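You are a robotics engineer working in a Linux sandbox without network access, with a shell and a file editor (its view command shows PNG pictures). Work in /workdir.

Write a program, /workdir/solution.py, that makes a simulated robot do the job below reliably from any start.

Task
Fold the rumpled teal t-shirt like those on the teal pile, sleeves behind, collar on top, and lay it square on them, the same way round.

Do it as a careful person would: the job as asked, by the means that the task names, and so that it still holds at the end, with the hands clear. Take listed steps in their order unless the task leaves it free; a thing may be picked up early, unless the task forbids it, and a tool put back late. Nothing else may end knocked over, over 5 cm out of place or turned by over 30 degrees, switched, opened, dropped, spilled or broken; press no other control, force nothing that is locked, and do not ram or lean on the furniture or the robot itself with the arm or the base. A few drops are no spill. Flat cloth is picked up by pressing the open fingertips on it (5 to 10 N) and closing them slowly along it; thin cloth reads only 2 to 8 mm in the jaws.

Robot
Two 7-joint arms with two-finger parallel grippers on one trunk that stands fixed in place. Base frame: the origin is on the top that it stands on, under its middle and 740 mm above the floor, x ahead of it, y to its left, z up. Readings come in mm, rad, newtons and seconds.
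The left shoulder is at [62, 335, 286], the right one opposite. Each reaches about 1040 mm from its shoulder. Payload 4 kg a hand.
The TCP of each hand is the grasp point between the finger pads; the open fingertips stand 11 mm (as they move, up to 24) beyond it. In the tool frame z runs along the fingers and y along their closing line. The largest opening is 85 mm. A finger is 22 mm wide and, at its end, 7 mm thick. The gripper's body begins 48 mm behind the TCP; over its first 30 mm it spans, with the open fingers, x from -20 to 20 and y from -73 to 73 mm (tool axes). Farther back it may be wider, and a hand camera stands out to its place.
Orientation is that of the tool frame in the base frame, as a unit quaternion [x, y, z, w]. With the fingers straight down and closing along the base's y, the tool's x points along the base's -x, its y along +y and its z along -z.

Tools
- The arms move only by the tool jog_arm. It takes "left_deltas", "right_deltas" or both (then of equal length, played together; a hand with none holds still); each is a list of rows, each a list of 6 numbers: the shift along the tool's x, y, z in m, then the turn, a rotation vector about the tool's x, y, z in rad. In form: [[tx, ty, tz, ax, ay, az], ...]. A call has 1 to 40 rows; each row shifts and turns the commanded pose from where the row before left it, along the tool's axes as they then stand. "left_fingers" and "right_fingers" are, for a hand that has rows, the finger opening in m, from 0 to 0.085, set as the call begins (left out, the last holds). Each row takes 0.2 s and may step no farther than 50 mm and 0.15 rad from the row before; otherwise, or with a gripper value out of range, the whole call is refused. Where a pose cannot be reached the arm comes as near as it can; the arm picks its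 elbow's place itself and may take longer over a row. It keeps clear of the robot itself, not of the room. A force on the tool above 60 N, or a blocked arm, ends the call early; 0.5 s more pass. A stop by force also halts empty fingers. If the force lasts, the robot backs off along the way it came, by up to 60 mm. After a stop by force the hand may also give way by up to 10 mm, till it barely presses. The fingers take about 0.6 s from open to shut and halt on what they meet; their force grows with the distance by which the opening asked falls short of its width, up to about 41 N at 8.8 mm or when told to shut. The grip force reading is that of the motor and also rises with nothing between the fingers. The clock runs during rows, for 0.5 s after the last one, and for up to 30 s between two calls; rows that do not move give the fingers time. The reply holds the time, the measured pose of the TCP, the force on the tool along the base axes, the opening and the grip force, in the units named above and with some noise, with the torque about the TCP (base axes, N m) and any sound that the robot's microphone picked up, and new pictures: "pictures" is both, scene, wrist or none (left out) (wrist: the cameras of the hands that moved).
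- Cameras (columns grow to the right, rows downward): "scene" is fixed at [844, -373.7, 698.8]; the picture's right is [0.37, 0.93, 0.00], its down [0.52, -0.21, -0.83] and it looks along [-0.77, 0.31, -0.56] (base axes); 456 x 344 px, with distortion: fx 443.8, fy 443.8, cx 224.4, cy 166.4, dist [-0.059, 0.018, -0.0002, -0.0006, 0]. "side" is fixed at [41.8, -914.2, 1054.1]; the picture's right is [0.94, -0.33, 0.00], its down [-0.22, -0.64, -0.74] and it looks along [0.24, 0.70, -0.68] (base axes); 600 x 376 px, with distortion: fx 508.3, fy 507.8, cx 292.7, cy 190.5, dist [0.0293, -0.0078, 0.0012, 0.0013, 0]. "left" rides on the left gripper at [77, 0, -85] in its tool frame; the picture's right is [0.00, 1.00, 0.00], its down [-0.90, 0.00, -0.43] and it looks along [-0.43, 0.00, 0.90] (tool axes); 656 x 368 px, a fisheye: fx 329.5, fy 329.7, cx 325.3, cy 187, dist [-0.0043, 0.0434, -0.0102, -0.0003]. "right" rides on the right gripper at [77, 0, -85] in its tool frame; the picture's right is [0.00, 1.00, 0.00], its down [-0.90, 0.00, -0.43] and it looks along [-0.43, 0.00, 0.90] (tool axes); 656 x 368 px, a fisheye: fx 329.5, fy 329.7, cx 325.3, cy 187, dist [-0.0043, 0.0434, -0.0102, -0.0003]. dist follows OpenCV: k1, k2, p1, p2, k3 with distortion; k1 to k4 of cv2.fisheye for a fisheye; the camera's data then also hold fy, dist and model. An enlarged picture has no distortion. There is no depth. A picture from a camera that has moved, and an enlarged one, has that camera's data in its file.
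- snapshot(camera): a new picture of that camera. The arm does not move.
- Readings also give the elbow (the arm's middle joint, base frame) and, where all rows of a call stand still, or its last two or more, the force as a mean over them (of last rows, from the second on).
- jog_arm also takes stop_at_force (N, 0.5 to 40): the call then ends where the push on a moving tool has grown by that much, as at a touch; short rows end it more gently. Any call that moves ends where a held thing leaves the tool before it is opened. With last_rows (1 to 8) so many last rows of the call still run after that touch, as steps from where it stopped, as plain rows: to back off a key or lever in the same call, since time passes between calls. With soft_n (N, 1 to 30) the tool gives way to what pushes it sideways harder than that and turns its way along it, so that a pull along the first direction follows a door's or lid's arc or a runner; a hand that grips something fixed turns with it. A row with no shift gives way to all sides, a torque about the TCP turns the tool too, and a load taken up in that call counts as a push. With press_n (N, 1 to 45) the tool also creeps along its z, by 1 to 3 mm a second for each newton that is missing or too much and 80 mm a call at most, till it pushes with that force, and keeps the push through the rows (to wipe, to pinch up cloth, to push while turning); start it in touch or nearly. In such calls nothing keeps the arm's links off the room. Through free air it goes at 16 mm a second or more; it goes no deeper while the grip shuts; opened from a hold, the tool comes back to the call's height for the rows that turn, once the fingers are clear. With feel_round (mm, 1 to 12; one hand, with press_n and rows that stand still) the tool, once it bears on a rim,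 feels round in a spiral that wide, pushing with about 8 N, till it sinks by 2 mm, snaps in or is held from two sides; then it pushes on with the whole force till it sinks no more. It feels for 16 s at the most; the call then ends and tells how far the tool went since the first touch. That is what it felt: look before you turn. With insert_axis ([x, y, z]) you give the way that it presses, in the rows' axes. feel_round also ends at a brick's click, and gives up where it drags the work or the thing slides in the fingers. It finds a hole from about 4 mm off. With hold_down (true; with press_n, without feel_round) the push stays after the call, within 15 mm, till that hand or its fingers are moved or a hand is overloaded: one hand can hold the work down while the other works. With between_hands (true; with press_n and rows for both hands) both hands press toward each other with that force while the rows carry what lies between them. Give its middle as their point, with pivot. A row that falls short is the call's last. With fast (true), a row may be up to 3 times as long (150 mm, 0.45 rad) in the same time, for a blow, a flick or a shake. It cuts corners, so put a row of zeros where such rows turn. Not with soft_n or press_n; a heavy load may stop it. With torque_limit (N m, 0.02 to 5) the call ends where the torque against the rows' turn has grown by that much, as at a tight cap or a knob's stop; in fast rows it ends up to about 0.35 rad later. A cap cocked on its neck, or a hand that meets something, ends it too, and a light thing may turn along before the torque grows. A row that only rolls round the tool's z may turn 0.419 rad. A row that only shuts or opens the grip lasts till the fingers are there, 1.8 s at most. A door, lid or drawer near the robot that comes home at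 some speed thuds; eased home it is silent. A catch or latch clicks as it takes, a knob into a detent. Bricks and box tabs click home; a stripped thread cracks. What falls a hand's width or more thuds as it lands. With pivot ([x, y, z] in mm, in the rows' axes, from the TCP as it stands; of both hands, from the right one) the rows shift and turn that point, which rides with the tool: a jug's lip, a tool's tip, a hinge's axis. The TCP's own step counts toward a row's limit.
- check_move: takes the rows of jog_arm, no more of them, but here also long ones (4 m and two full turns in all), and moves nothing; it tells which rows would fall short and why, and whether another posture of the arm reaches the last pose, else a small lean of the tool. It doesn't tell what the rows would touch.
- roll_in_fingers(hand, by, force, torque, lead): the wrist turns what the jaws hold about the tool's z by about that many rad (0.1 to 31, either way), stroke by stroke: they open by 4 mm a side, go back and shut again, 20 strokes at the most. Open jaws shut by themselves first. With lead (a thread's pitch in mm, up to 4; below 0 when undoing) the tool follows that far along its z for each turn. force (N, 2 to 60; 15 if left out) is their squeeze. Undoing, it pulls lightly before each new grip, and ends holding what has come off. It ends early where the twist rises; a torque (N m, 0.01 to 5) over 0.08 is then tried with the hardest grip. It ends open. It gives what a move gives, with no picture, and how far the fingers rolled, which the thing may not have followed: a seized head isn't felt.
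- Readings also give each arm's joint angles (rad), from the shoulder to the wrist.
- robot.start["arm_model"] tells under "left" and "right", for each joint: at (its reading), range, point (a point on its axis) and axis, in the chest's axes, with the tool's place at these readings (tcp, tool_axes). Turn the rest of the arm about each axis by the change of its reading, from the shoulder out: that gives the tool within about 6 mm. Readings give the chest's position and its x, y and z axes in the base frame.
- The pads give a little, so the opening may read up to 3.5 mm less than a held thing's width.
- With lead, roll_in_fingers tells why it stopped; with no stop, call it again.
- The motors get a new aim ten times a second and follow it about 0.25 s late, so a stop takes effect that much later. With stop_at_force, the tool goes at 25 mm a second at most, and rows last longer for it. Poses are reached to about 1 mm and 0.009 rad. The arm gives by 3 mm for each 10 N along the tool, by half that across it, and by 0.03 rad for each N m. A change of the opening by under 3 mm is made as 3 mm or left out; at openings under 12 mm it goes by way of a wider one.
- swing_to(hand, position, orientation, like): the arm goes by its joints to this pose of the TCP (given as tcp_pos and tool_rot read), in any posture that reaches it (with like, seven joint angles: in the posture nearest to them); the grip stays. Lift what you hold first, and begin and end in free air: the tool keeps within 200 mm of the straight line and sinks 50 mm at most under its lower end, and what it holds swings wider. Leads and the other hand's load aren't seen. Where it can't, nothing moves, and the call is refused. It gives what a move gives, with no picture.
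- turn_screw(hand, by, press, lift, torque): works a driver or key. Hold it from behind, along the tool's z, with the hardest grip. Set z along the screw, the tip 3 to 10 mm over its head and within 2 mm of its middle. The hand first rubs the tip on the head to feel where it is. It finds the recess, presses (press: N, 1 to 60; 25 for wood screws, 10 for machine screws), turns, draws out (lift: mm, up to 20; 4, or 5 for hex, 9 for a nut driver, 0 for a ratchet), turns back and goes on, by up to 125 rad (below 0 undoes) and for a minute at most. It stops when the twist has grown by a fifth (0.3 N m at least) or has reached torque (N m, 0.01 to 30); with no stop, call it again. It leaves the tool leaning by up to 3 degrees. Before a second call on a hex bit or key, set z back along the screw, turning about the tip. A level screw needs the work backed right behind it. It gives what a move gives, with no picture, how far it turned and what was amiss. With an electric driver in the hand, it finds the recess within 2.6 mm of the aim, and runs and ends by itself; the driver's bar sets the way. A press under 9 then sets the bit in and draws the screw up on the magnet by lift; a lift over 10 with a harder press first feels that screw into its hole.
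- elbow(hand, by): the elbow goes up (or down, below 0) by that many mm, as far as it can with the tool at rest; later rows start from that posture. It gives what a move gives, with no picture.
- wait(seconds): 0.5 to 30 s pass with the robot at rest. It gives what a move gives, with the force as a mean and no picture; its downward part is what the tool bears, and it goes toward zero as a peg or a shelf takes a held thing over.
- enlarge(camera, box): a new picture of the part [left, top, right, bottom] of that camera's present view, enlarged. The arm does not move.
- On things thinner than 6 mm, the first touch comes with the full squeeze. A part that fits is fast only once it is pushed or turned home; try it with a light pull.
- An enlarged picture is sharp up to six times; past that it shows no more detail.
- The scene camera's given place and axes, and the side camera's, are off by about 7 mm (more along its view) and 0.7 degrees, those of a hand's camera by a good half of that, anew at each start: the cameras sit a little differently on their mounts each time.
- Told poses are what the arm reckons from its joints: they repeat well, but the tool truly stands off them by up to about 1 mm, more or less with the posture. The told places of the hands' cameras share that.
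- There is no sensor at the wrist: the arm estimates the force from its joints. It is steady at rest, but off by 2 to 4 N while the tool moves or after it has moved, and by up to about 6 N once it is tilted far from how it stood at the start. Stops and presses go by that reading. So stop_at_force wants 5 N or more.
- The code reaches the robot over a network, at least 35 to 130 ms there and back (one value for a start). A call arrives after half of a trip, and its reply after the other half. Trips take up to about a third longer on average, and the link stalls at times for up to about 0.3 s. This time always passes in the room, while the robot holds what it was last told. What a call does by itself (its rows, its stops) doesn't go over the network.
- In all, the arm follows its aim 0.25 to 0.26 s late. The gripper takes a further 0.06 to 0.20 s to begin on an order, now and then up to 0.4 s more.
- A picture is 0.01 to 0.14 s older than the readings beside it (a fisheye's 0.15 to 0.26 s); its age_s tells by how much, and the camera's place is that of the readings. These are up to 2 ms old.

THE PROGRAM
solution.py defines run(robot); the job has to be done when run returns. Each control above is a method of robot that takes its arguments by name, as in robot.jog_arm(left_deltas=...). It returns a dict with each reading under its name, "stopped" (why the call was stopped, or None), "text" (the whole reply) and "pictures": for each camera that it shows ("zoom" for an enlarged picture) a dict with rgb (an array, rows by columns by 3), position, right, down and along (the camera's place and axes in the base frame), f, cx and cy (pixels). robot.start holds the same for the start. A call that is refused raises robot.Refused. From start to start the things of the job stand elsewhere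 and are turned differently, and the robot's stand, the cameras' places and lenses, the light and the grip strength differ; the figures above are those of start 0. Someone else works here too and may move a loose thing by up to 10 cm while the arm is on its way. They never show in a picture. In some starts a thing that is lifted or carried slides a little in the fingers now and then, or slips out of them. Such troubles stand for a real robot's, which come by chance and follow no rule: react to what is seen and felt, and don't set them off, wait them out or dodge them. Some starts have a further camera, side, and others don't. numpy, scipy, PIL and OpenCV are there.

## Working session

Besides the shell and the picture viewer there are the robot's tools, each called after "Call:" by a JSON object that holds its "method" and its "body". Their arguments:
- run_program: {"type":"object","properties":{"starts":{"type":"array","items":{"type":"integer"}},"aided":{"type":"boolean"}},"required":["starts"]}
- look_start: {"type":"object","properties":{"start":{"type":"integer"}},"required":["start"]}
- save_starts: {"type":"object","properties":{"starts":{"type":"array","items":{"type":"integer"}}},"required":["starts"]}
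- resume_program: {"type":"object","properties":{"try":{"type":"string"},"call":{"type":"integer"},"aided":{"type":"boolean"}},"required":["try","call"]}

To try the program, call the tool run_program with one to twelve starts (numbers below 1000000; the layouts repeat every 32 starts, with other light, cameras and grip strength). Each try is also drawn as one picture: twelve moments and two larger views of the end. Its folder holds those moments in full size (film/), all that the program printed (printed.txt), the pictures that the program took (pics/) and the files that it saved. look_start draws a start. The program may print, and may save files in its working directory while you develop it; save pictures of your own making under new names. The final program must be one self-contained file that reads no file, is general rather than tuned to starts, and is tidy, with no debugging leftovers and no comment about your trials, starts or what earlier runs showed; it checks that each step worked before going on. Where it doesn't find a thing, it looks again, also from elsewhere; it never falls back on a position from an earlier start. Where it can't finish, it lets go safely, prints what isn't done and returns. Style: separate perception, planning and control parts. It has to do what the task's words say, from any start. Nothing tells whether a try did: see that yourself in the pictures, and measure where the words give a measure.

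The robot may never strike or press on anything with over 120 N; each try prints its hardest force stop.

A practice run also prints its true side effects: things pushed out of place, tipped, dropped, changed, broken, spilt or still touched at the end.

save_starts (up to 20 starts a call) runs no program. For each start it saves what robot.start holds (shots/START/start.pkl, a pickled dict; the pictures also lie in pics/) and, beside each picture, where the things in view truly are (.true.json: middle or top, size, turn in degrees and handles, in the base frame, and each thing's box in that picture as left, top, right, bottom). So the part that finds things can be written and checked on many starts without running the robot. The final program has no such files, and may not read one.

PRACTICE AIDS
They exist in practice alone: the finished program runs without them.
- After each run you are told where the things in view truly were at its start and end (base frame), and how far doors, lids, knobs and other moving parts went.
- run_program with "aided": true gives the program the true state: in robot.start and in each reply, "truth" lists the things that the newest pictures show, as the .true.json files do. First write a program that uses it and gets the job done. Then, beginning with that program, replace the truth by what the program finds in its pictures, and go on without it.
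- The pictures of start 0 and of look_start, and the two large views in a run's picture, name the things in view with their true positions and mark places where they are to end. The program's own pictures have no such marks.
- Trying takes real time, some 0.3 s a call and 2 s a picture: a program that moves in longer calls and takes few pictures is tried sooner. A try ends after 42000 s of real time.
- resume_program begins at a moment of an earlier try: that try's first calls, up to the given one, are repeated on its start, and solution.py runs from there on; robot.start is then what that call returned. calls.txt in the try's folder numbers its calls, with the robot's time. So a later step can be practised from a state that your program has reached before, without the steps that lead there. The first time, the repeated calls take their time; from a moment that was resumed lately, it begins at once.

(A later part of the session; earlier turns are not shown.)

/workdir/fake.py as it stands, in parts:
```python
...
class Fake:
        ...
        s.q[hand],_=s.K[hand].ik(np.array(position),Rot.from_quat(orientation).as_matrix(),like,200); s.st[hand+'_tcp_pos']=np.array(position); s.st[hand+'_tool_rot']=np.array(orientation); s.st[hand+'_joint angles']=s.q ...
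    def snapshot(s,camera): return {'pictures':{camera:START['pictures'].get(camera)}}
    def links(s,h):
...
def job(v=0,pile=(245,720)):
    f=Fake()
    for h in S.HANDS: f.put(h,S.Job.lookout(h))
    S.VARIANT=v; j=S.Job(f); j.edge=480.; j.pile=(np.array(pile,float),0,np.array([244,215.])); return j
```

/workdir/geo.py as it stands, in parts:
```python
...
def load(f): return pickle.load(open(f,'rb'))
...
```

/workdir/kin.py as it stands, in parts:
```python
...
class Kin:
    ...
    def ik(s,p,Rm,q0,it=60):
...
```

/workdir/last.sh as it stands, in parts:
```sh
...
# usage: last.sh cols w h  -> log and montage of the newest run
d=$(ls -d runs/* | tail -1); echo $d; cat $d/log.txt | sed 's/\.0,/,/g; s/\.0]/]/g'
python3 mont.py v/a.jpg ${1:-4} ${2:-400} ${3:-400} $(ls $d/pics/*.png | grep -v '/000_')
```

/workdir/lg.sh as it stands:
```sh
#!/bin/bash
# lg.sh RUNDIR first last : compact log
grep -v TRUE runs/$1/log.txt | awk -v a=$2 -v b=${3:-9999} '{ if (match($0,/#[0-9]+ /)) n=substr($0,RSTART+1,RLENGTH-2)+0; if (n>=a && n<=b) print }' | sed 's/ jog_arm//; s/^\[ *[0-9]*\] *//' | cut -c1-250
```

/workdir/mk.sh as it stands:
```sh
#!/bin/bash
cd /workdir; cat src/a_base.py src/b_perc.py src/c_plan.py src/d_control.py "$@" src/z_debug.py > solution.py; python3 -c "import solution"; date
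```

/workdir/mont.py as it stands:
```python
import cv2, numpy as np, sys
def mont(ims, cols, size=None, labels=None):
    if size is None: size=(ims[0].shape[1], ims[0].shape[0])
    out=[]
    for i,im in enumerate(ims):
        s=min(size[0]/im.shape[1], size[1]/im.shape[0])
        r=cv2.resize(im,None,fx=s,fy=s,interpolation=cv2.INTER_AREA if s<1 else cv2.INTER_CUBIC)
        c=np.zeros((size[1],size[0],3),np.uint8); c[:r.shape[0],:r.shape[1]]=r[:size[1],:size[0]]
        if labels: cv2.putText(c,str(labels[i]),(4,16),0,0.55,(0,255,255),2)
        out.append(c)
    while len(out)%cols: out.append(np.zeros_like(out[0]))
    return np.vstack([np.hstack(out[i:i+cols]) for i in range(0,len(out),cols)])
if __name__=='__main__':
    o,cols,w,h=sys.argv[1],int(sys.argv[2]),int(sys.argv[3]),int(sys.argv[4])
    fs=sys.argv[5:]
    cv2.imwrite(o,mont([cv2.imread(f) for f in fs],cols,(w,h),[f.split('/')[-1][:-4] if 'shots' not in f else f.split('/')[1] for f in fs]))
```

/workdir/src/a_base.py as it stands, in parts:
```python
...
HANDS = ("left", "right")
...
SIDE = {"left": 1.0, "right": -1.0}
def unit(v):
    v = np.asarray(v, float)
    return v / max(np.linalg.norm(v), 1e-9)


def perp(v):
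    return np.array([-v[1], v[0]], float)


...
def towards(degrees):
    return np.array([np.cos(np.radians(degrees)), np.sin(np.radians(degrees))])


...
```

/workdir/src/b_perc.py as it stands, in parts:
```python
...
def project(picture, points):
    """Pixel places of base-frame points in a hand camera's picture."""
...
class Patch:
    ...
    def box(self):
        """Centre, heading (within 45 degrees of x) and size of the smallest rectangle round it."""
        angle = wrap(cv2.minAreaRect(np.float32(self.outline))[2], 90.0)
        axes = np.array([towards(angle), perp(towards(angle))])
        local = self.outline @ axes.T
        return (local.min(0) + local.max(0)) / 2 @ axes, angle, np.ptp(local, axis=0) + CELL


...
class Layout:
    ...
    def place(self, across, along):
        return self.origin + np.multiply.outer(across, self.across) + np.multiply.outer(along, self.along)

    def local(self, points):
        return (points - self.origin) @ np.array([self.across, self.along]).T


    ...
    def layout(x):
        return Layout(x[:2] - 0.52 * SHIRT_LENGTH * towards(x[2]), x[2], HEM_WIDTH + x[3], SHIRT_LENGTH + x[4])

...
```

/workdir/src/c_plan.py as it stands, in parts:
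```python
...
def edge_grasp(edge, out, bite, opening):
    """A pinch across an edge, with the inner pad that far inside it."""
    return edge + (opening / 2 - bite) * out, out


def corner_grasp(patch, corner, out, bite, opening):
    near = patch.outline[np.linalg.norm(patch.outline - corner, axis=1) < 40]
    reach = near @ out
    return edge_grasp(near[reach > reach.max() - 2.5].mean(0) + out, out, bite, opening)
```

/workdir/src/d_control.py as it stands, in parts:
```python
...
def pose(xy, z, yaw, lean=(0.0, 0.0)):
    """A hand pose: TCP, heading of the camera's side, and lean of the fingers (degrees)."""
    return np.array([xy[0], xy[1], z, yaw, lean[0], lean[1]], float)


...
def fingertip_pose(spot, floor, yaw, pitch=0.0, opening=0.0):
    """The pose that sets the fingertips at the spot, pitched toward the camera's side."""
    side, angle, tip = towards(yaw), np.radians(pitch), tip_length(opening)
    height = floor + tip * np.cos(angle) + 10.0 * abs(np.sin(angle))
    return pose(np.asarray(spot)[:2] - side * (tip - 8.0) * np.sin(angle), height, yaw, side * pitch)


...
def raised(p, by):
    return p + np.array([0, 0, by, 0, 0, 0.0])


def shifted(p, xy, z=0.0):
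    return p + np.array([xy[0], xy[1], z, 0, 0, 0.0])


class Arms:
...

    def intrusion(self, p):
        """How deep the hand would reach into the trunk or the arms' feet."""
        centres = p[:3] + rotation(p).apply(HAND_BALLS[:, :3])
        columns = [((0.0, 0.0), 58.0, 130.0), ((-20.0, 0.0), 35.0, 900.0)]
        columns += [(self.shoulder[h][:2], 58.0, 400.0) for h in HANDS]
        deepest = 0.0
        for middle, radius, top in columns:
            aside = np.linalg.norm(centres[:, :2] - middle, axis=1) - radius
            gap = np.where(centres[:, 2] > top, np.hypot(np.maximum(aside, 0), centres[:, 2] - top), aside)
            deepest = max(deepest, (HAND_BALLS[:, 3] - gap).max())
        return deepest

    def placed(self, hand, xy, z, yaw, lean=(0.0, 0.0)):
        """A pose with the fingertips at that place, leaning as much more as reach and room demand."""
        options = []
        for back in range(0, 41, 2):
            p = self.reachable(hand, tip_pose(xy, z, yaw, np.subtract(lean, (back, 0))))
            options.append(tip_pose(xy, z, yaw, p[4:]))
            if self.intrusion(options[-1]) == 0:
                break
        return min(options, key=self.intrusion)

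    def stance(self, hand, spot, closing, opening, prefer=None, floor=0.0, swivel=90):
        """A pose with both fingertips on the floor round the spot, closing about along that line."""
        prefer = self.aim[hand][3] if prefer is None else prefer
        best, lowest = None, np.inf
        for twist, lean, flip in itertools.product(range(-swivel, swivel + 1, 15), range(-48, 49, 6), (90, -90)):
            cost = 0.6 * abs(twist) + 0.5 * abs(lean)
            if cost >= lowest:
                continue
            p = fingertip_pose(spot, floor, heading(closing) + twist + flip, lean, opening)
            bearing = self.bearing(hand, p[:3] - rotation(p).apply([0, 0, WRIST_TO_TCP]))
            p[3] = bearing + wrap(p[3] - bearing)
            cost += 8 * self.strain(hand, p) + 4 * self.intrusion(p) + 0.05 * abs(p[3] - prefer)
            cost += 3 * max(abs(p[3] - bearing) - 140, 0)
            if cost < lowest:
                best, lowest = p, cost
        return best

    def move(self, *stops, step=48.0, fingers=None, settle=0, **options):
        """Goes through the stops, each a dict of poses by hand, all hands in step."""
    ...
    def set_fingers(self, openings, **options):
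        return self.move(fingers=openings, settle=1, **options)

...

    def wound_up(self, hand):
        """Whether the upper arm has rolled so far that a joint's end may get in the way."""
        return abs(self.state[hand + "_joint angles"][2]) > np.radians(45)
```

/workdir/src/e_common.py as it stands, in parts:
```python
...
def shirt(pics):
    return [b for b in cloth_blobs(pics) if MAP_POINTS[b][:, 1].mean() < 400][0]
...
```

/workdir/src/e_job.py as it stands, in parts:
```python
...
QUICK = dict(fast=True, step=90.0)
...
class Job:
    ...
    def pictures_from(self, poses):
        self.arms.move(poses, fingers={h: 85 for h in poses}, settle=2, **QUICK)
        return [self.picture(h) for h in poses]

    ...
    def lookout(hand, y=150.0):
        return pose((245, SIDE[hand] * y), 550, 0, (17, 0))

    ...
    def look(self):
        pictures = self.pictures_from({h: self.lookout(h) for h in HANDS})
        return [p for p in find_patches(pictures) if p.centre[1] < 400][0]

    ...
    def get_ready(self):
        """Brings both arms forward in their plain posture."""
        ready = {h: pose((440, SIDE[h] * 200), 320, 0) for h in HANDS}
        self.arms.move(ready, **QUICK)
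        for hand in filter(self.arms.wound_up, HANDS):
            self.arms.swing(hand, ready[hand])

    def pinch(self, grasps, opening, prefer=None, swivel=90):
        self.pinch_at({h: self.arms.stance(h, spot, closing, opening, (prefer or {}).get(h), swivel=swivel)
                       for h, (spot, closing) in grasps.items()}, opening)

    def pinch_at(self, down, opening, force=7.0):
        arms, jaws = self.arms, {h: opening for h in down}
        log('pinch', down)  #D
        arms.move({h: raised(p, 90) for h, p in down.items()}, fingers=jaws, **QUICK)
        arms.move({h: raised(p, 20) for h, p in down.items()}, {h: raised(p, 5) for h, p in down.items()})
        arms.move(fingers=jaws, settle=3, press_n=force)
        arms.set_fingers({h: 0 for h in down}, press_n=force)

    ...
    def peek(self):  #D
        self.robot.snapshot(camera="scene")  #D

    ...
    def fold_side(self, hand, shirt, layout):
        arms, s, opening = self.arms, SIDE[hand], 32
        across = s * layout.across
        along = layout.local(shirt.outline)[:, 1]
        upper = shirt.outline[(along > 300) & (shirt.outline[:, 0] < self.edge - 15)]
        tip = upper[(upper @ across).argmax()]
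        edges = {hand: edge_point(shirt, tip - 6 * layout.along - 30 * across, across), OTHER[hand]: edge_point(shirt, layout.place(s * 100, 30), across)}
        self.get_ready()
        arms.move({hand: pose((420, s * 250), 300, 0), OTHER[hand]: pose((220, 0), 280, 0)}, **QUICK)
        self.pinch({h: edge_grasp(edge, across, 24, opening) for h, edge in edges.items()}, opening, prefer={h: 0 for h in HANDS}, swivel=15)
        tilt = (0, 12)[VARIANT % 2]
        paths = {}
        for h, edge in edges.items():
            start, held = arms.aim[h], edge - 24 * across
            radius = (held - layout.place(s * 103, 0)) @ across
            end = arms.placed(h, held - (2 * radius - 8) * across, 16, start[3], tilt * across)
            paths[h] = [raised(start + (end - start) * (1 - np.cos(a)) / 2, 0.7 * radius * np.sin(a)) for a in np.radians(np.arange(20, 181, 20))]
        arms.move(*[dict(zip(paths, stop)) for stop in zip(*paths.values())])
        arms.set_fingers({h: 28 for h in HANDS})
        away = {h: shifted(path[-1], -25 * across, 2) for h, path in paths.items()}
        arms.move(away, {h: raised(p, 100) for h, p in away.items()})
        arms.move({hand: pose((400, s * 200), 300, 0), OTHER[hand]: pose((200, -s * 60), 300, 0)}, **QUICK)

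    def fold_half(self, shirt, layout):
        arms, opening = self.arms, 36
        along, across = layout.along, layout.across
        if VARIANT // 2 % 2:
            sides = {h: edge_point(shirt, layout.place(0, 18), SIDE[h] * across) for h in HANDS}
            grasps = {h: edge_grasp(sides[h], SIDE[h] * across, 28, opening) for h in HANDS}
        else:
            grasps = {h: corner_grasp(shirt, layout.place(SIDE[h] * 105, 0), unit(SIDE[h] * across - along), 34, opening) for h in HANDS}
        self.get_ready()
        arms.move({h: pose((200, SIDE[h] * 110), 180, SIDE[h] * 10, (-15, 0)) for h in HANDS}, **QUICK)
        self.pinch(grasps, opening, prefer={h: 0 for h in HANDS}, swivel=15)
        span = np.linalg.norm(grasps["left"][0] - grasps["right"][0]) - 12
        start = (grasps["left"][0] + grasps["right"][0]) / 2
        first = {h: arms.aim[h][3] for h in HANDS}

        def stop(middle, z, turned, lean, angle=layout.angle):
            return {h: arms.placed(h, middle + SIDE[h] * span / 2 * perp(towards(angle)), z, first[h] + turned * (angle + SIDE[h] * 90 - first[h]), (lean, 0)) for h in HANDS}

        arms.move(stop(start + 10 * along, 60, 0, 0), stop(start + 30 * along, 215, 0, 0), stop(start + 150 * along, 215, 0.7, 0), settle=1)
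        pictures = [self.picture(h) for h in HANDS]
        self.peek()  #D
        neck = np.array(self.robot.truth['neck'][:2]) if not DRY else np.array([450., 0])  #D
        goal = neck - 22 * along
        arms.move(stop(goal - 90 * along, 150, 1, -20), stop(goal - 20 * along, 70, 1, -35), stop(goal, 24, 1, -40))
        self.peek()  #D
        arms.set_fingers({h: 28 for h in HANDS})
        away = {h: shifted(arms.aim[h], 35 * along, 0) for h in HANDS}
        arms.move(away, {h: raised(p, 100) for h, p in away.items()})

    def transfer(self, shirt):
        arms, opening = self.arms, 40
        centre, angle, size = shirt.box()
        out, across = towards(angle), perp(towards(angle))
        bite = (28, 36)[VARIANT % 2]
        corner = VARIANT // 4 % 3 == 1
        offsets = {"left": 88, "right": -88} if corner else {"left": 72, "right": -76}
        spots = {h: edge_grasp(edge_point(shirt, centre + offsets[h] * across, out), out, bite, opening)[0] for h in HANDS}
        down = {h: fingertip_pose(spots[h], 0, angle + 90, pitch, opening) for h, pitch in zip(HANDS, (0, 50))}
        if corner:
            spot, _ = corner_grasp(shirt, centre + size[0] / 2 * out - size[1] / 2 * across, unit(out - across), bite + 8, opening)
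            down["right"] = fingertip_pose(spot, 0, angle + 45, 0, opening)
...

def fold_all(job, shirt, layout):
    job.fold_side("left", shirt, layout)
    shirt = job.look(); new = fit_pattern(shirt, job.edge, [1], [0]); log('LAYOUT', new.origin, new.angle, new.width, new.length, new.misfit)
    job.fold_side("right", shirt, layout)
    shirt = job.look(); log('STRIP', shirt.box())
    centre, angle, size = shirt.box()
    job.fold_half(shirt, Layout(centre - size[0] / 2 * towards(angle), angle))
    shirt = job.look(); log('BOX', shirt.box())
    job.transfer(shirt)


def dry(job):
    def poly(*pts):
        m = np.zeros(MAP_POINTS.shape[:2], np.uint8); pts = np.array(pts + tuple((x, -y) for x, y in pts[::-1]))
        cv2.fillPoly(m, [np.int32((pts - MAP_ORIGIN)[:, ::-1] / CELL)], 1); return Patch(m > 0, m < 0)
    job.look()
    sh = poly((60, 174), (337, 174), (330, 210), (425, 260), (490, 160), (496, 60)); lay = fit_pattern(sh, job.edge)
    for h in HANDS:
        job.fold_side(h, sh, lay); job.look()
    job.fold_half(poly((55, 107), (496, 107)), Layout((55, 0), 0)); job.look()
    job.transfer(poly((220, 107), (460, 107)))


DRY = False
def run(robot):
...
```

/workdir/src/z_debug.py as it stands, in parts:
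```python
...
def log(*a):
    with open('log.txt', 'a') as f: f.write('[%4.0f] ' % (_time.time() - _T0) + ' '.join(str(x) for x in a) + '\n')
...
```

View /workdir/v/a.jpg

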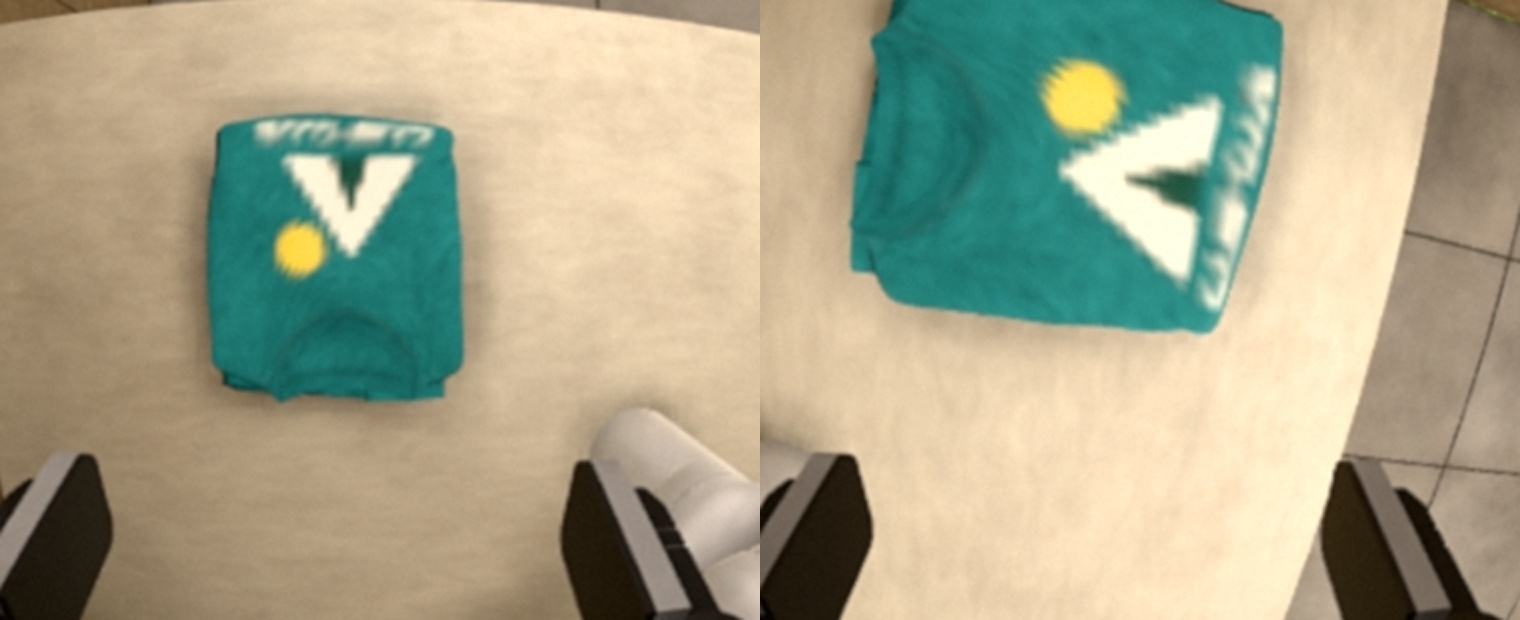

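```bash
cd /workdir; python3 - <<'E'
s=open('src/e_job.py').read()
a=s.index("    def fold_half(self"); b=s.index("def fold_all(")
s=s[:a]+'''    def fold_half(self, shirt, layout):
        arms, opening = self.arms, 36
        along, across = layout.along, layout.across
        grasps = {h: corner_grasp(shirt, unit(SIDE[h] * across - along), 32, opening) for h in HANDS}
        self.get_ready()
        arms.move({h: pose((200, SIDE[h] * 110), 180, SIDE[h] * 10, (-15, 0)) for h in HANDS}, **QUICK)
        self.pinch(grasps, opening, prefer={h: 0 for h in HANDS}, swivel=15)
        span = np.linalg.norm(grasps["left"][0] - grasps["right"][0]) - 4
        start = (grasps["left"][0] + grasps["right"][0]) / 2
        first = {h: arms.aim[h][3] for h in HANDS}

        def stop(middle, z, turned, lean, angle=layout.angle):
            return {h: arms.placed(h, middle + SIDE[h] * span / 2 * perp(towards(angle)), z, first[h] + turned * (angle + SIDE[h] * 90 - first[h]), (lean, 0)) for h in HANDS}

        neck = np.array(self.robot.truth['neck']) if not DRY else np.array([490., 0, 0])  #D
        collar = layout.local(neck[:2])[1] + 11 + max(-neck[2], 0)  #D
        travel = 2 * (collar - 252 - layout.local(start)[1]) - 14
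        peak = (110, 160)[VARIANT % 2]
        log('travel', travel)  #D
        start = layout.place(0, layout.local(start)[1])
        arms.move(*[stop(start + travel * t * along, 26 + (peak - 26) * np.sin(np.pi * t) ** 0.8, t ** 1.3, -15) for t in (0.04, 0.15, 0.3, 0.5, 0.7, 0.85, 0.95, 1 - 1e-9)], step=40)
        arms.set_fingers({h: 28 for h in HANDS})
        away = {h: shifted(arms.aim[h], 20 * along, 6) for h in HANDS}
        arms.move(away, {h: raised(p, 100) for h, p in away.items()})

    def transfer(self, shirt):
        arms, opening = self.arms, 44
        centre, angle, size = shirt.box()
        along, across = towards(angle), perp(towards(angle))
        slant = dict(zip(HANDS, [(45, 45), (15, 45), (15, 15), (45, 75), (45, 45), (15, 45)][VARIANT // 2]))
        deep = 10 * (VARIANT >= 8)
        down = {}
        for h in HANDS:
            out = -towards(angle - SIDE[h] * slant[h])
            inside = corner_grasp(shirt, unit(SIDE[h] * across - along), 42 + deep, 0)[0]
            down[h] = fingertip_pose(inside + (opening + deep) / 2 * out, 0, angle + 90 - SIDE[h] * slant[h], 0, opening + deep)
        self.get_ready()
        self.pinch_at(down, opening + deep)
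        (px, py), _, _ = self.pile
        x, y = (down["left"][:2] + down["right"][:2]) / 2
        offsets = {h: (down[h][:2] - centre) @ across for h in HANDS}
        offsets = {h: offsets[h] - sum(offsets.values()) / 2 + SIDE[h] * 4 for h in HANDS}

        def stop(x, y, z, flip=0.0):
            return {"left": arms.placed("left", (x, y + offsets["left"]), z, 90, (-40 * flip, 0)),
                    "right": arms.placed("right", (x, y + offsets["right"]), z, 90 - 50 * flip, (-15 * flip, max(slant["right"] - 10, 15)))}

        arms.move({h: shifted(arms.aim[h], (10, 0), 60) for h in HANDS}, stop(x + 80, y, 190), stop(420, y, 345), settle=1, step=40)
        self.peek()  #D
        arms.move(*[stop(420, y + t * (py - 100 - y), 345) for t in (0.1, 0.9, 1)], step=35)
        arms.lift_elbow("left")
        arms.move(stop(380, py - 40, 345), stop(300, py, 345), stop(px - 100, py, 345), stop(px - 125, py, 335), stop(px - 135, py, 325), step=30, settle=3)
        self.peek()  #D
        arms.move(stop(px - 135, py, 292), stop(px - 95, py, 278), stop(px + 75, py, 115), stop(px + 112, py, 84), step=30) if False else None
        arms.move(*[stop(px + dx, py, z, flip) for dx, z, flip in ((-135, 292, 0), (-95, 278, 0), (-10, 195, 0.3), (75, 115, 0.8), (112, 84, 1))], step=30)
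        self.peek()  #D
        arms.set_fingers({h: 26 for h in HANDS})
        away = stop(px + 150, py, 90, 1)
        arms.move(away, {h: raised(p, 60) for h, p in away.items()})
        arms.move({"left": raised(away["left"], 150), "right": arms.placed("right", (px + 120, py - 200), 250, 90, (0, 50))})
        self.pictures_from({"left": pose((px - 30, py), 380, 0, (15, 0)), "right": pose((px + 30, py - 260), 150, 90, (0, 60))})


'''+s[b:]
s=s.replace("        arms.move(stop(px - 135, py, 292), stop(px - 95, py, 278), stop(px + 75, py, 115), stop(px + 112, py, 84), step=30) if False else None\n","")
s=s.replace("layout.place(s * 103, 0)","layout.place(s * 98, 0)").replace("tilt = (0, 12)[VARIANT % 2]","tilt = 0")
s=s.replace('''    for h in HANDS:
        job.fold_side(h, sh, lay); job.look()
    job.fold_half(poly''','''    job.fold_half(poly''').replace("job.transfer(poly((220, 107), (460, 107)))","job.transfer(poly((250, 107), (495, 107)))").replace("DRY = False","DRY = True")
open('src/e_job.py','w').write(s)
s=open('src/c_plan.py').read()
a=s.index("def corner_grasp")
s=s[:a]+'''def corner_grasp(patch, out, bite, opening):
    """A pinch across the corner that lies farthest in that direction."""
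    reach = patch.outline @ out
    return edge_grasp(patch.outline[reach > reach.max() - 2.5].mean(0) + out, out, bite, opening)
'''
open('src/c_plan.py','w').write(s)
s=open('src/d_control.py').read()
s=s.replace('''    def wound_up(''','''    def lift_elbow(self, hand):
        self.state.update(self.robot.elbow(hand=hand, by=150))

    def wound_up(''')
s=s.replace('''    def intrusion(self, p):''','''    def intrusion(self, hand, p):''').replace("58.0, 400.0) for h in HANDS]","58.0, 400.0 if h == hand else 700.0) for h in HANDS]")
s=s.replace("self.intrusion(options[-1])","self.intrusion(hand, options[-1])").replace("key=self.intrusion)","key=lambda p: self.intrusion(hand, p))").replace("4 * self.intrusion(p)","4 * self.intrusion(hand, p)")
open('src/d_control.py','w').write(s)
f=open('fake.py').read()
f=f.replace("    def snapshot(","""    def elbow(s,hand,by):
        q=s.q[hand].copy(); q[0]-=q[2]; q[2]=0; s.q[hand],_=s.K[hand].ik(s.st[hand+'_tcp_pos'],Rot.from_quat(s.st[hand+'_tool_rot']).as_matrix(),q,200); return dict(s.st)
    def snapshot(""")
open('fake.py','w').write(f)
E
./mk.sh src/e_job.py; cat > /tmp/t3.py <<'E'
import sys; sys.path.insert(0,'/workdir')
import fake, solution as S
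j=fake.job(int(sys.argv[1]),(245,float(sys.argv[2]))); j.look=lambda:j.pictures_from({h: j.lookout(h) for h in S.HANDS}); S.dry(j)
E
python3 /tmp/t3.py 2 720 2>&1 | cut -c1-200 | tail -19;  python3 /tmp/t3.py 1 517 2>&1 | cut -c1-200 | tail -8
```

```text
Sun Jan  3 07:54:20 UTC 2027
6 rows 3 l [ 75. 101. 135.] q[ 43  28  14 141 -51  58 -14] r [ 64. -97. 135.] q[ 102   11    8  134    5   41 -128] gap 101 pole -0 
7 rows 1 l [ 75. 101. 135.] q[ 43  28  14 141 -51  58 -14] r [ 64. -97. 135.] q[ 102   11    8  134    5   41 -128] gap 101 pole -0 
8 rows 18 l [425.  95. 135.] q[ 50  40  37  91 -29  73 -94] r [425. -95. 135.] q[ 48  39  32  91 -26  72 -97] gap 49 pole 21 
9 rows 1 l [425.  95. 135.] q[ 50  40  37  91 -29  73 -94] r [425. -95. 135.] q[ 48  39  32  91 -26  72 -97] gap 49 pole 198 
10 rows 4 l [445.  95. 241.] q[ 49  35  39  78 -25  89 -99] r [445. -95. 241.] q[  46   35   35   78  -22   88 -101] gap 49 pole 203 
11 rows 8 l [245. 150. 550.] q[ 85 -14  12  76  22 107 -64] r [ 245. -150.  550.] q[ 79 -14   9  76  20 107 -62] gap 72 pole 140 
12 rows 4 l [440. 200. 320.] q[ 65  19  64  91 -18  81   1] r [ 440. -200.  320.] q[ 60  17  55  91 -14  80  -3] gap 205 pole 170 
13 rows 9 l [260.  81. 135.] q[  55   17    5  124   -2   39 -124] r [265. -93. 135.] q[ 27  18 -26 124  13  40  72] gap 34 pole 168 
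14 rows 3 l [260.  81. 135.] q[  55   17    5  124   -2   39 -124] r [265. -93. 135.] q[ 27  18 -26 124  13  40  72] gap 34 pole 168 
15 rows 3 l [260.  81. 135.] q[  55   17    5  124   -2   39 -124] r [265. -93. 135.] q[ 27  18 -26 124  13  40  72] gap 34 pole 168 
16 rows 1 l [260.  81. 135.] q[  55   17    5  124   -2   39 -124] r [265. -93. 135.] q[ 27  18 -26 124  13  40  72] gap 34 pole 168 
17 rows 16 l [420.  85. 369.] q[  44   17   14   76   -4   88 -120] r [ 420. -111.  364.] q[-11   9 -20  97 -33  72  91] gap 34 pole 173 
18 rows 19 l [420. 711. 369.] q[-29  32  39  56 -20  98 -30] r [417. 509. 358.] q[ 58  58 -14  30  -9  40  34] gap 84 pole 167 
19 rows 17 l [110. 811. 349.] q[-80  24   7  69  -3  88  -4] r [115. 608. 336.] q[ 75  62 -20  31 -15  31  24] gap 6 pole 78 
20 rows 17 l [372. 811. 102.] q[-40  71  14  34  16 103 -42] r [358. 606.  89.] q[ 54  97 -69  26 -28  12  54] gap 7 pole 75 
21 rows 1 l [372. 811. 102.] q[-40  71  14  34  16 103 -42] r [358. 606.  89.] q[ 54  97 -69  26 -28  12  54] gap 153 pole 184 
22 rows 3 l [409. 810. 169.] q[-37  65  14  34  17 103 -44] r [394. 605. 152.] q[ 52  98 -82  26 -27  10  67] gap 143 pole 181 
23 rows 9 l [409. 810. 259.] q[-36  56  15  35  18 104 -42] r [365. 502. 265.] q[ 59  59 -13  40 -17  38  38] gap 37 pole 164 
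24 rows 9 l [215. 720. 380.] q[-87  12 -10  82 -13  83  79] r [275. 460. 150.] q[ 46  63 -42  80 -17  -9  58] gap 81 pole 169 
17 rows 16 l [420.  95. 369.] q[  43   16   14   77   -4   88 -119] r [ 420. -111.  364.] q[-11   9 -20  97 -33  72  91] gap 49 pole 173 
18 rows 14 l [420. 513. 369.] q[  0  13  36  82  -8  87 -54] r [420. 307. 364.] q[ 44  41 -19  48  -7  63  36] gap 94 pole 217 
19 rows 19 l [110. 613. 349.] q[-60  -4  19 102   1  81 -11] r [124. 408. 339.] q[ 55  52 -33  48 -25  64  26] gap 19 pole 149 
20 rows 17 l [372. 613. 102.] q[-25  54   7  75  14  87 -64] r [363. 407. 103.] q[ 51  67 -14  45 -25  51  -2] gap 14 pole 139 
21 rows 1 l [372. 613. 102.] q[-25  54   7  75  14  87 -64] r [363. 407. 103.] q[ 51  67 -14  45 -25  51  -2] gap 111 pole 193 
22 rows 3 l [410. 613. 168.] q[-24  53   7  63  13 100 -62] r [401. 407. 169.] q[ 51  68 -12  30 -23  64  -7] gap 111 pole 196 
23 rows 8 l [410. 613. 258.] q[-23  43   8  62  15 104 -60] r [365. 299. 265.] q[ 29  40 -38  89 -19  17  54] gap 124 pole 202 
24 rows 9 l [215. 517. 380.] q[-53 -16  10 108 -11  81  64] r [275. 257. 150.] q[ 18  61 -60 117  -9 -28  64] gap 169 pole 159 
```

```bash
cd /workdir; python3 - <<'E'
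import pickle,cv2,numpy as np
from mont import mont
ims=[];lab=[]
for s in (0,1,2,3,8,9):
    D=pickle.load(open(f'runs/014_start{s}/c004.pkl','rb')); p=D['pictures']['left']
    import solution as S
    im=p['rgb'][...,::-1].copy()
    for y in range(700,1500,100):
        for z,c in((0,(0,0,255)),(-740,(0,255,255))):
            u,v=S.project(p,np.array([350,y,z])).astype(int); cv2.circle(im,(u,v+(0 if z else 30)),2,c,-1); cv2.putText(im,str(y//100),(u-5,v-6+(0 if z else 50)),0,0.35,c)
    ims.append(im[:260,:400]); lab.append(str(s))
cv2.imwrite('v/a.jpg',mont(ims,3,None,lab))
E
```

```text
(no output)
```

View /workdir/v/a.jpg

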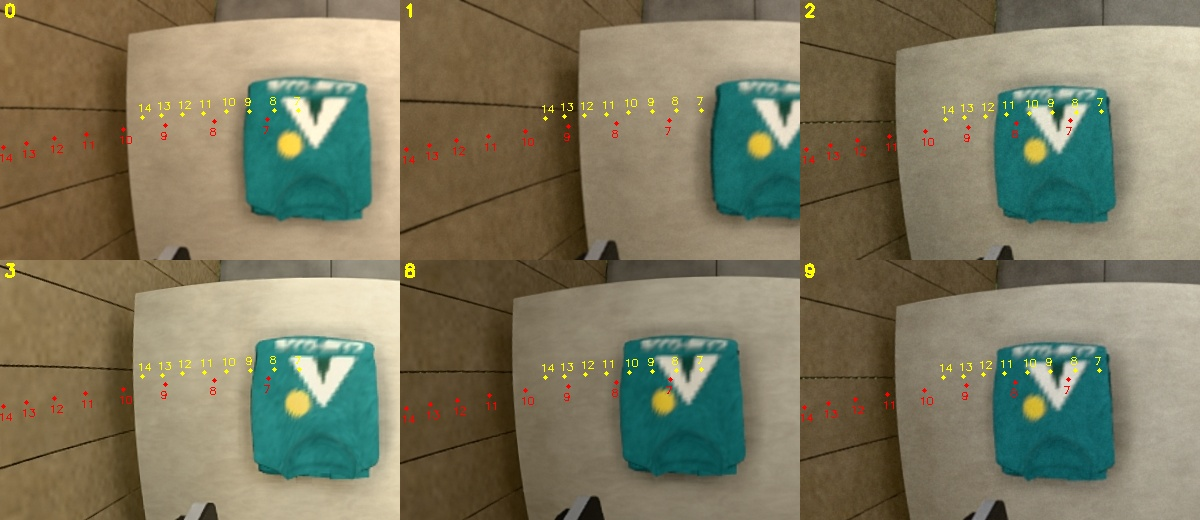

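```bash
cd /workdir; for s in 0 1 4 5 8 9 2 6 10; do awk '/STRIP/{f=1} f&&/pinch/{print; n=5; next} n>0{n--; if(/NOTE .*(reach|leant)/||n==1)print} /BOX/{exit}' runs/014_start$s/log.txt | sed 's/ jog_arm//; s/^\[ *[0-9]*\] *//; s/ e\[[^]]*\]//g; s/array//g; s/  */ /g' | cut -c1-190 | sed "s/^/$s /"; done; python3 - <<'E'
import cv2,pickle,numpy as np
a=cv2.imread('start0/pics/000_side.png')[200:300,80:220]; b=cv2.imread('start0/pics/000_scene.png')[110:210,170:310]
c=pickle.load(open('runs/014_start0/c016.pkl','rb'))['pictures']['left']['rgb'][268:368,340:480,::-1]
cv2.imwrite('v/a.jpg',cv2.resize(np.hstack([a,b,c]),None,fx=3,fy=3,interpolation=cv2.INTER_CUBIC))
E
```

```text
0 pinch {'left': ([62.3, 94.8, 23.6, 34.1, 5. , 3.4]), 'right': ([ 57.3, -90.8, 22.6, -25.9, -43.2, 20.9])}
0 #85 t=165.1 | l [62,93,32] F[1,-3,6] w5.2 q[112,31,22,143,-29,13,-98] | r [56,-91,28] F[1,0,9] w3.2 q[20,55,-22,141,-60,24,-1] 
1 pinch {'left': ([43.7, 90.6, 23.6, 32.5, 5.1, 3.2]), 'right': ([ 58.2, -94. , 22.6, -27.5, -42.6, 22.1])}
1 #85 t=161.1 | l [43,89,28] F[0,-2,9] w4.1 q[109,31,12,142,-8,12,-123] | r [57,-94,28] F[3,2,7] w2.4 q[16,57,-29,141,-50,18,-14] 
4 pinch {'left': ([ 68. , 79.6, 22.6, 34.7, -39.5, -27.3]), 'right': ([ 79.9, -113.2, 22.6, -25.3, -43.4, 20.5])}
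4 #108 t=219.3 | l [68,80,28] F[0,-3,12] w3.1 q[20,53,-25,141,-63,21,-10] | r [78,-115,26] F[2,0,8] w3.9 q[10,57,-23,141,-50,24,-1] 
5 pinch {'left': ([55. , 96.6, 23.6, 34.7, 4.9, 3.4]), 'right': ([ 60.3, -82.3, 22.6, -25.3, -43.4, 20.5])}
5 NOTE stopped in row 3 (left hand): the held thing left the tool; the commanded pose is now the measured one
8 pinch {'left': ([52.7, 89.8, 22.7, 35.9, 0. , 0. ]), 'right': ([ 60.6, -91.7, 22.6, -24.1, -43.8, 19.6])}
8 #84 t=155.4 | l [53,88,28] F[1,-2,5] w3.6 q[111,32,25,142,-46,18,-79] | r [56,-91,26] F[1,6,11] w3.1 q[9,62,-34,141,-46,14,-11] 
9 pinch {'left': ([ 22.6, 126.6, 24.3, -145.6, 9.9, 6.8]), 'right': ([ 55.3, -49.8, 22.6, -25.6, -43.3, 20.8])}
9 NOTE right hand out of reach, approached as far as the arm can: row 2 (row 2: the arm would meet the robot's body; short by 20.0 mm and 0.0 rad)
9 #107 t=215.7 | l [24,126,41] F[0,-3,2] w35.5 q[93,31,-22,141,41,27,-7] | r [51,-48,61] F[1,-4,3] w35.5 q[18,52,-34,139,-57,22,-13] 
2 pinch {'left': ([ 50.3, 96. , 24.7, 3.7, -29.9, -1.9]), 'right': ([ 59.7, -90.8, 24.7, 3.7, -18. , -1.2])}
2 #85 t=154.2 | l [52,95,31] F[1,-5,10] w5.1 q[58,39,3,141,-62,32,3] | r [60,-91,29] F[1,2,8] w2.9 q[63,34,-8,141,-44,18,-22] 
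6 pinch {'left': ([ 69.6, 95.4, 24.8, 2.9, -24. , -1.2]), 'right': ([ 78. , -101.4, 24.7, 2.9, -18. , -0.9])}
6 #85 t=159.2 | l [70,94,27] F[2,-3,5] w3.2 q[58,36,-1,141,-57,25,-5] | r [76,-99,28] F[-2,4,8] w3.2 q[61,34,-5,141,-46,19,-17] 
10 pinch {'left': ([ 74.3, 94.4, 24.8, 6.8, -23.8, -2.8]), 'right': ([ 93.6, -93.6, 24.3, 6.8, -11.9, -1.4])}
10 #85 t=168.4 | l [72,93,28] F[-1,-2,8] w2.4 q[57,36,-1,142,-61,24,-4] | r [94,-93,29] F[1,4,7] w3.2 q[65,32,-3,141,-35,16,-27] 
```

View /workdir/v/a.jpg

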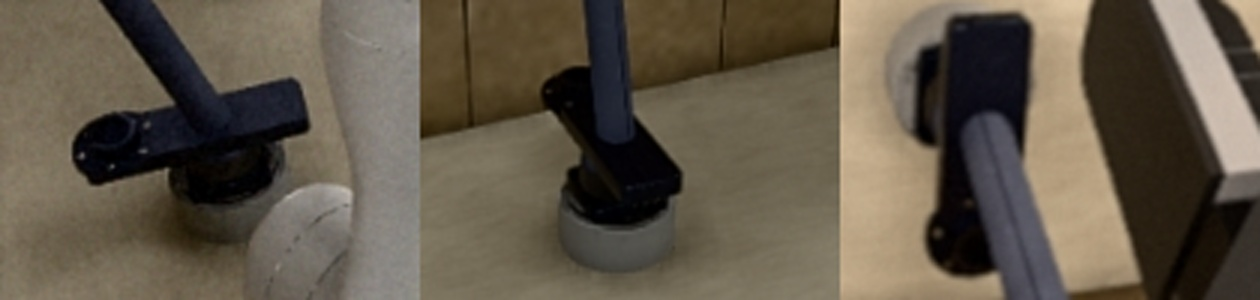

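Call:
{"method": "run_program", "body": {"starts": [1,2], "aided": true}}

```text
start 1: the program ran to its end; ended at 103 s after 51 calls; force stops 0; side effects: none; picture: runs/015_start1/film.png
truly, at the start (base frame, mm): teal t-shirt middle [268.0, -201.0, 33.0], its own corners (two of the hem, then the upper outer ends) [[305.0, -166.0, 35.0], [308.0, -191.0, 1.0], [250.0, -237.0, 1.0], [278.0, -81.0, 11.0]], the middle of its top edge [209.0, -177.0, 2.0], 17% lying open
truly, at the end (base frame, mm): teal t-shirt middle [268.0, -201.0, 33.0], its own corners (two of the hem, then the upper outer ends) [[305.0, -166.0, 35.0], [308.0, -191.0, 1.0], [250.0, -237.0, 1.0], [278.0, -81.0, 11.0]], the middle of its top edge [209.0, -177.0, 2.0], 17% lying open; folded teal t-shirt middle [245.0, 517.0, 52.0], turned 90.0 degrees; folded teal t-shirt middle [240.0, 522.0, 31.0], turned 91.0 degrees; folded teal t-shirt middle [237.0, 518.0, 10.0], turned 89.0 degrees

start 2: the program ran to its end; ended at 104 s after 50 calls; force stops 0; side effects: none; picture: runs/015_start2/film.png
truly, at the start (base frame, mm): teal t-shirt middle [246.0, -10.0, 33.0], its own corners (two of the hem, then the upper outer ends) [[266.0, 37.0, 35.0], [279.0, 16.0, 1.0], [245.0, -51.0, 1.0], [206.0, 103.0, 11.0]], the middle of its top edge [183.0, -13.0, 2.0], 17% lying open
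truly, at the end (base frame, mm): teal t-shirt middle [246.0, -10.0, 33.0], its own corners (two of the hem, then the upper outer ends) [[266.0, 37.0, 35.0], [279.0, 16.0, 1.0], [245.0, -51.0, 1.0], [206.0, 103.0, 11.0]], the middle of its top edge [183.0, -13.0, 2.0], 17% lying open; folded teal t-shirt middle [245.0, 717.0, 52.0], turned 90.0 degrees; folded teal t-shirt middle [240.0, 722.0, 31.0], turned 91.0 degrees; folded teal t-shirt middle [237.0, 718.0, 10.0], turned 89.0 degrees
```

```bash
cd /workdir; for s in 1 2; do echo == $s; ./lg.sh 015_start$s 30 | sed 's/ F\[[^]]*\]//g' | awk '{ if ($0 ~ /NOTE/ || $0 !~ /w3[1-9]\.|w4[0-9]\./) print }' | tail -11; done
```

```text
== 1
#37 t=75.9 | l [266,91,135] w0.0 q[54,16,5,125,-2,39,-92] e[134,239,690] | r [267,-94,135] w0.0 q[46,16,-3,125,2,39,85] e[146,-249,690] 
#38 t=79.7 | l [421,96,368] w0.0 q[45,16,17,76,-5,88,-118] e[148,250,689] | r [420,-110,365] w0.0 q[13,8,8,98,-38,74,95] e[117,-323,703] 
#40 t=84.0 | l [420,518,368] w0.0 q[2,14,40,81,-9,88,-52] e[168,333,693] | r [420,312,365] w0.0 q[54,40,4,48,-26,65,44] e[225,-115,607] 
#41 elbow t=85.0 | l [420,518,368] w0.0 q[2,14,40,81,-9,88,-52] e[168,333,693] | r [420,312,365] w0.0 q[54,40,4,48,-26,65,44] e[225,-114,607] 
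NOTE left hand out of reach, approached as far as the arm can: row 1
#42 t=90.3 | l [109,617,350] w0.0 q[-22,-7,53,103,6,82,-16] e[17,321,704] | r [122,413,338] w0.0 q[63,50,-11,47,-44,69,33] e[212,-47,557] 
#44 t=94.6 | l [370,618,101] w0.0 q[-10,59,41,76,-8,86,-44] e[417,397,499] | r [363,413,103] w0.0 q[57,67,3,43,-43,55,5] e[273,-8,453] 
#46 t=95.9 | l [370,618,102] w26.0 q[-10,59,41,76,-8,86,-44] e[416,397,499] | r [363,412,103] w26.0 q[57,66,3,44,-43,55,5] e[272,-9,455] 
#47 t=97.3 | l [409,618,169] w26.0 q[-10,57,41,64,-6,99,-44] e[409,400,511] | r [400,412,168] w26.0 q[55,68,5,28,-40,68,-3] e[289,-14,444] 
#48 t=99.7 | l [408,618,258] w26.0 q[-8,47,43,63,-3,102,-43] e[369,379,567] | r [364,304,266] w26.0 q[41,36,-19,88,-48,22,77] e[248,-176,629] 
#49 t=102.2 | l [214,521,380] w85.3 q[0,-26,39,108,7,80,37] e[-120,337,666] | r [274,262,149] w85.3 q[14,72,-73,117,-29,-33,93] e[449,-240,420] 
== 2
#36 t=74.3 | l [262,81,135] w0.0 q[78,18,34,125,-16,41,-108] e[95,198,684] | r [265,-94,135] w0.0 q[29,18,-25,124,12,40,73] e[176,-272,686] 
#37 t=78.1 | l [422,86,369] w0.0 q[64,19,44,76,-13,89,-111] e[129,205,682] | r [420,-111,364] w0.0 q[-8,9,-17,97,-34,72,91] e[123,-345,702] 
#39 t=82.5 | l [420,708,367] w0.0 q[-22,35,54,57,-28,100,-25] e[285,430,627] | r [415,506,358] w0.0 q[58,57,-14,31,-9,40,34] e[251,-34,516] 
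#40 elbow t=84.0 | l [420,708,368] w0.0 q[-29,32,36,57,-19,97,-31] e[253,444,642] | r [415,506,357] w0.0 q[58,57,-14,32,-9,39,34] e[251,-35,518] 
NOTE left hand out of reach, approached as far as the arm can: row 1
#41 t=88.7 | l [110,808,346] w0.0 q[-73,23,19,70,-8,87,0] e[104,494,671] | r [113,605,336] w0.0 q[77,62,-15,28,-17,35,23] e[151,30,484] 
#43 t=93.5 | l [374,807,101] w0.0 q[-37,71,24,36,7,102,-40] e[375,575,419] | r [355,603,89] w0.0 q[54,95,-61,27,-33,12,50] e[311,7,257] 
#45 t=95.5 | l [374,807,101] w26.0 q[-37,71,24,36,7,102,-40] e[375,575,419] | r [356,602,89] w26.0 q[54,95,-61,28,-33,12,50] e[312,6,257] 
#46 t=97.8 | l [410,806,167] w26.0 q[-34,65,25,36,8,102,-41] e[374,547,462] | r [392,602,150] w26.0 q[51,98,-81,28,-32,10,71] e[329,-10,237] 
#47 t=100.9 | l [410,806,258] w26.0 q[-32,56,26,37,10,103,-39] e[354,522,518] | r [363,498,264] w26.0 q[59,58,-11,41,-20,38,40] e[246,-26,509] 
#48 t=103.8 | l [215,716,379] w85.1 q[-125,23,-68,81,8,82,59] e[-36,452,677] | r [273,457,149] w85.1 q[46,63,-43,80,-19,-10,61] e[324,-66,480] 
```

```bash
cd /workdir; python3 - <<'E'
s=open('src/e_job.py').read()
s=s.replace('''        arms.move(*[stop(420, y + t * (py - 100 - y), 345) for t in (0.1, 0.9, 1)], step=35)
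        arms.lift_elbow("left")
        arms.move(stop(380''','''        arms.move(*[stop(420, y + t * (py - 100 - y), 345) for t in (0.1, 0.9, 1)], stop(380''').replace("stop(px - 135, py, 325), step=30, settle=3)","stop(px - 135, py, 325), step=35, settle=3)")
s=s.replace('''        self.pictures_from({"left": pose((px - 30, py), 380, 0, (15, 0)), "right": pose((px + 30, py - 260), 150, 90, (0, 60))})''','''        self.pictures_from({"left": pose((px, py - 40), 350, 90, (0, 15)), "right": pose((px + 30, py - 260), 150, 90, (0, 60))})''')
s=s.replace("DRY = True","DRY = False")
s=s.replace('''        self.robot.snapshot(camera="scene")  #D''','''        for camera in ("scene", "side"):  #D
            if camera in self.robot.start["pictures"]: self.robot.snapshot(camera=camera)  #D''')
open('src/e_job.py','w').write(s)
s=open('src/d_control.py').read()
s=s.replace('''    def lift_elbow(self, hand):
        self.state.update(self.robot.elbow(hand=hand, by=150))

''','').replace("np.radians(45)","np.radians(25)")
open('src/d_control.py','w').write(s)
E
./mk.sh src/e_job.py; cp -r src old/src_016
```

```text
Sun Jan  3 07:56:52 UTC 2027
```

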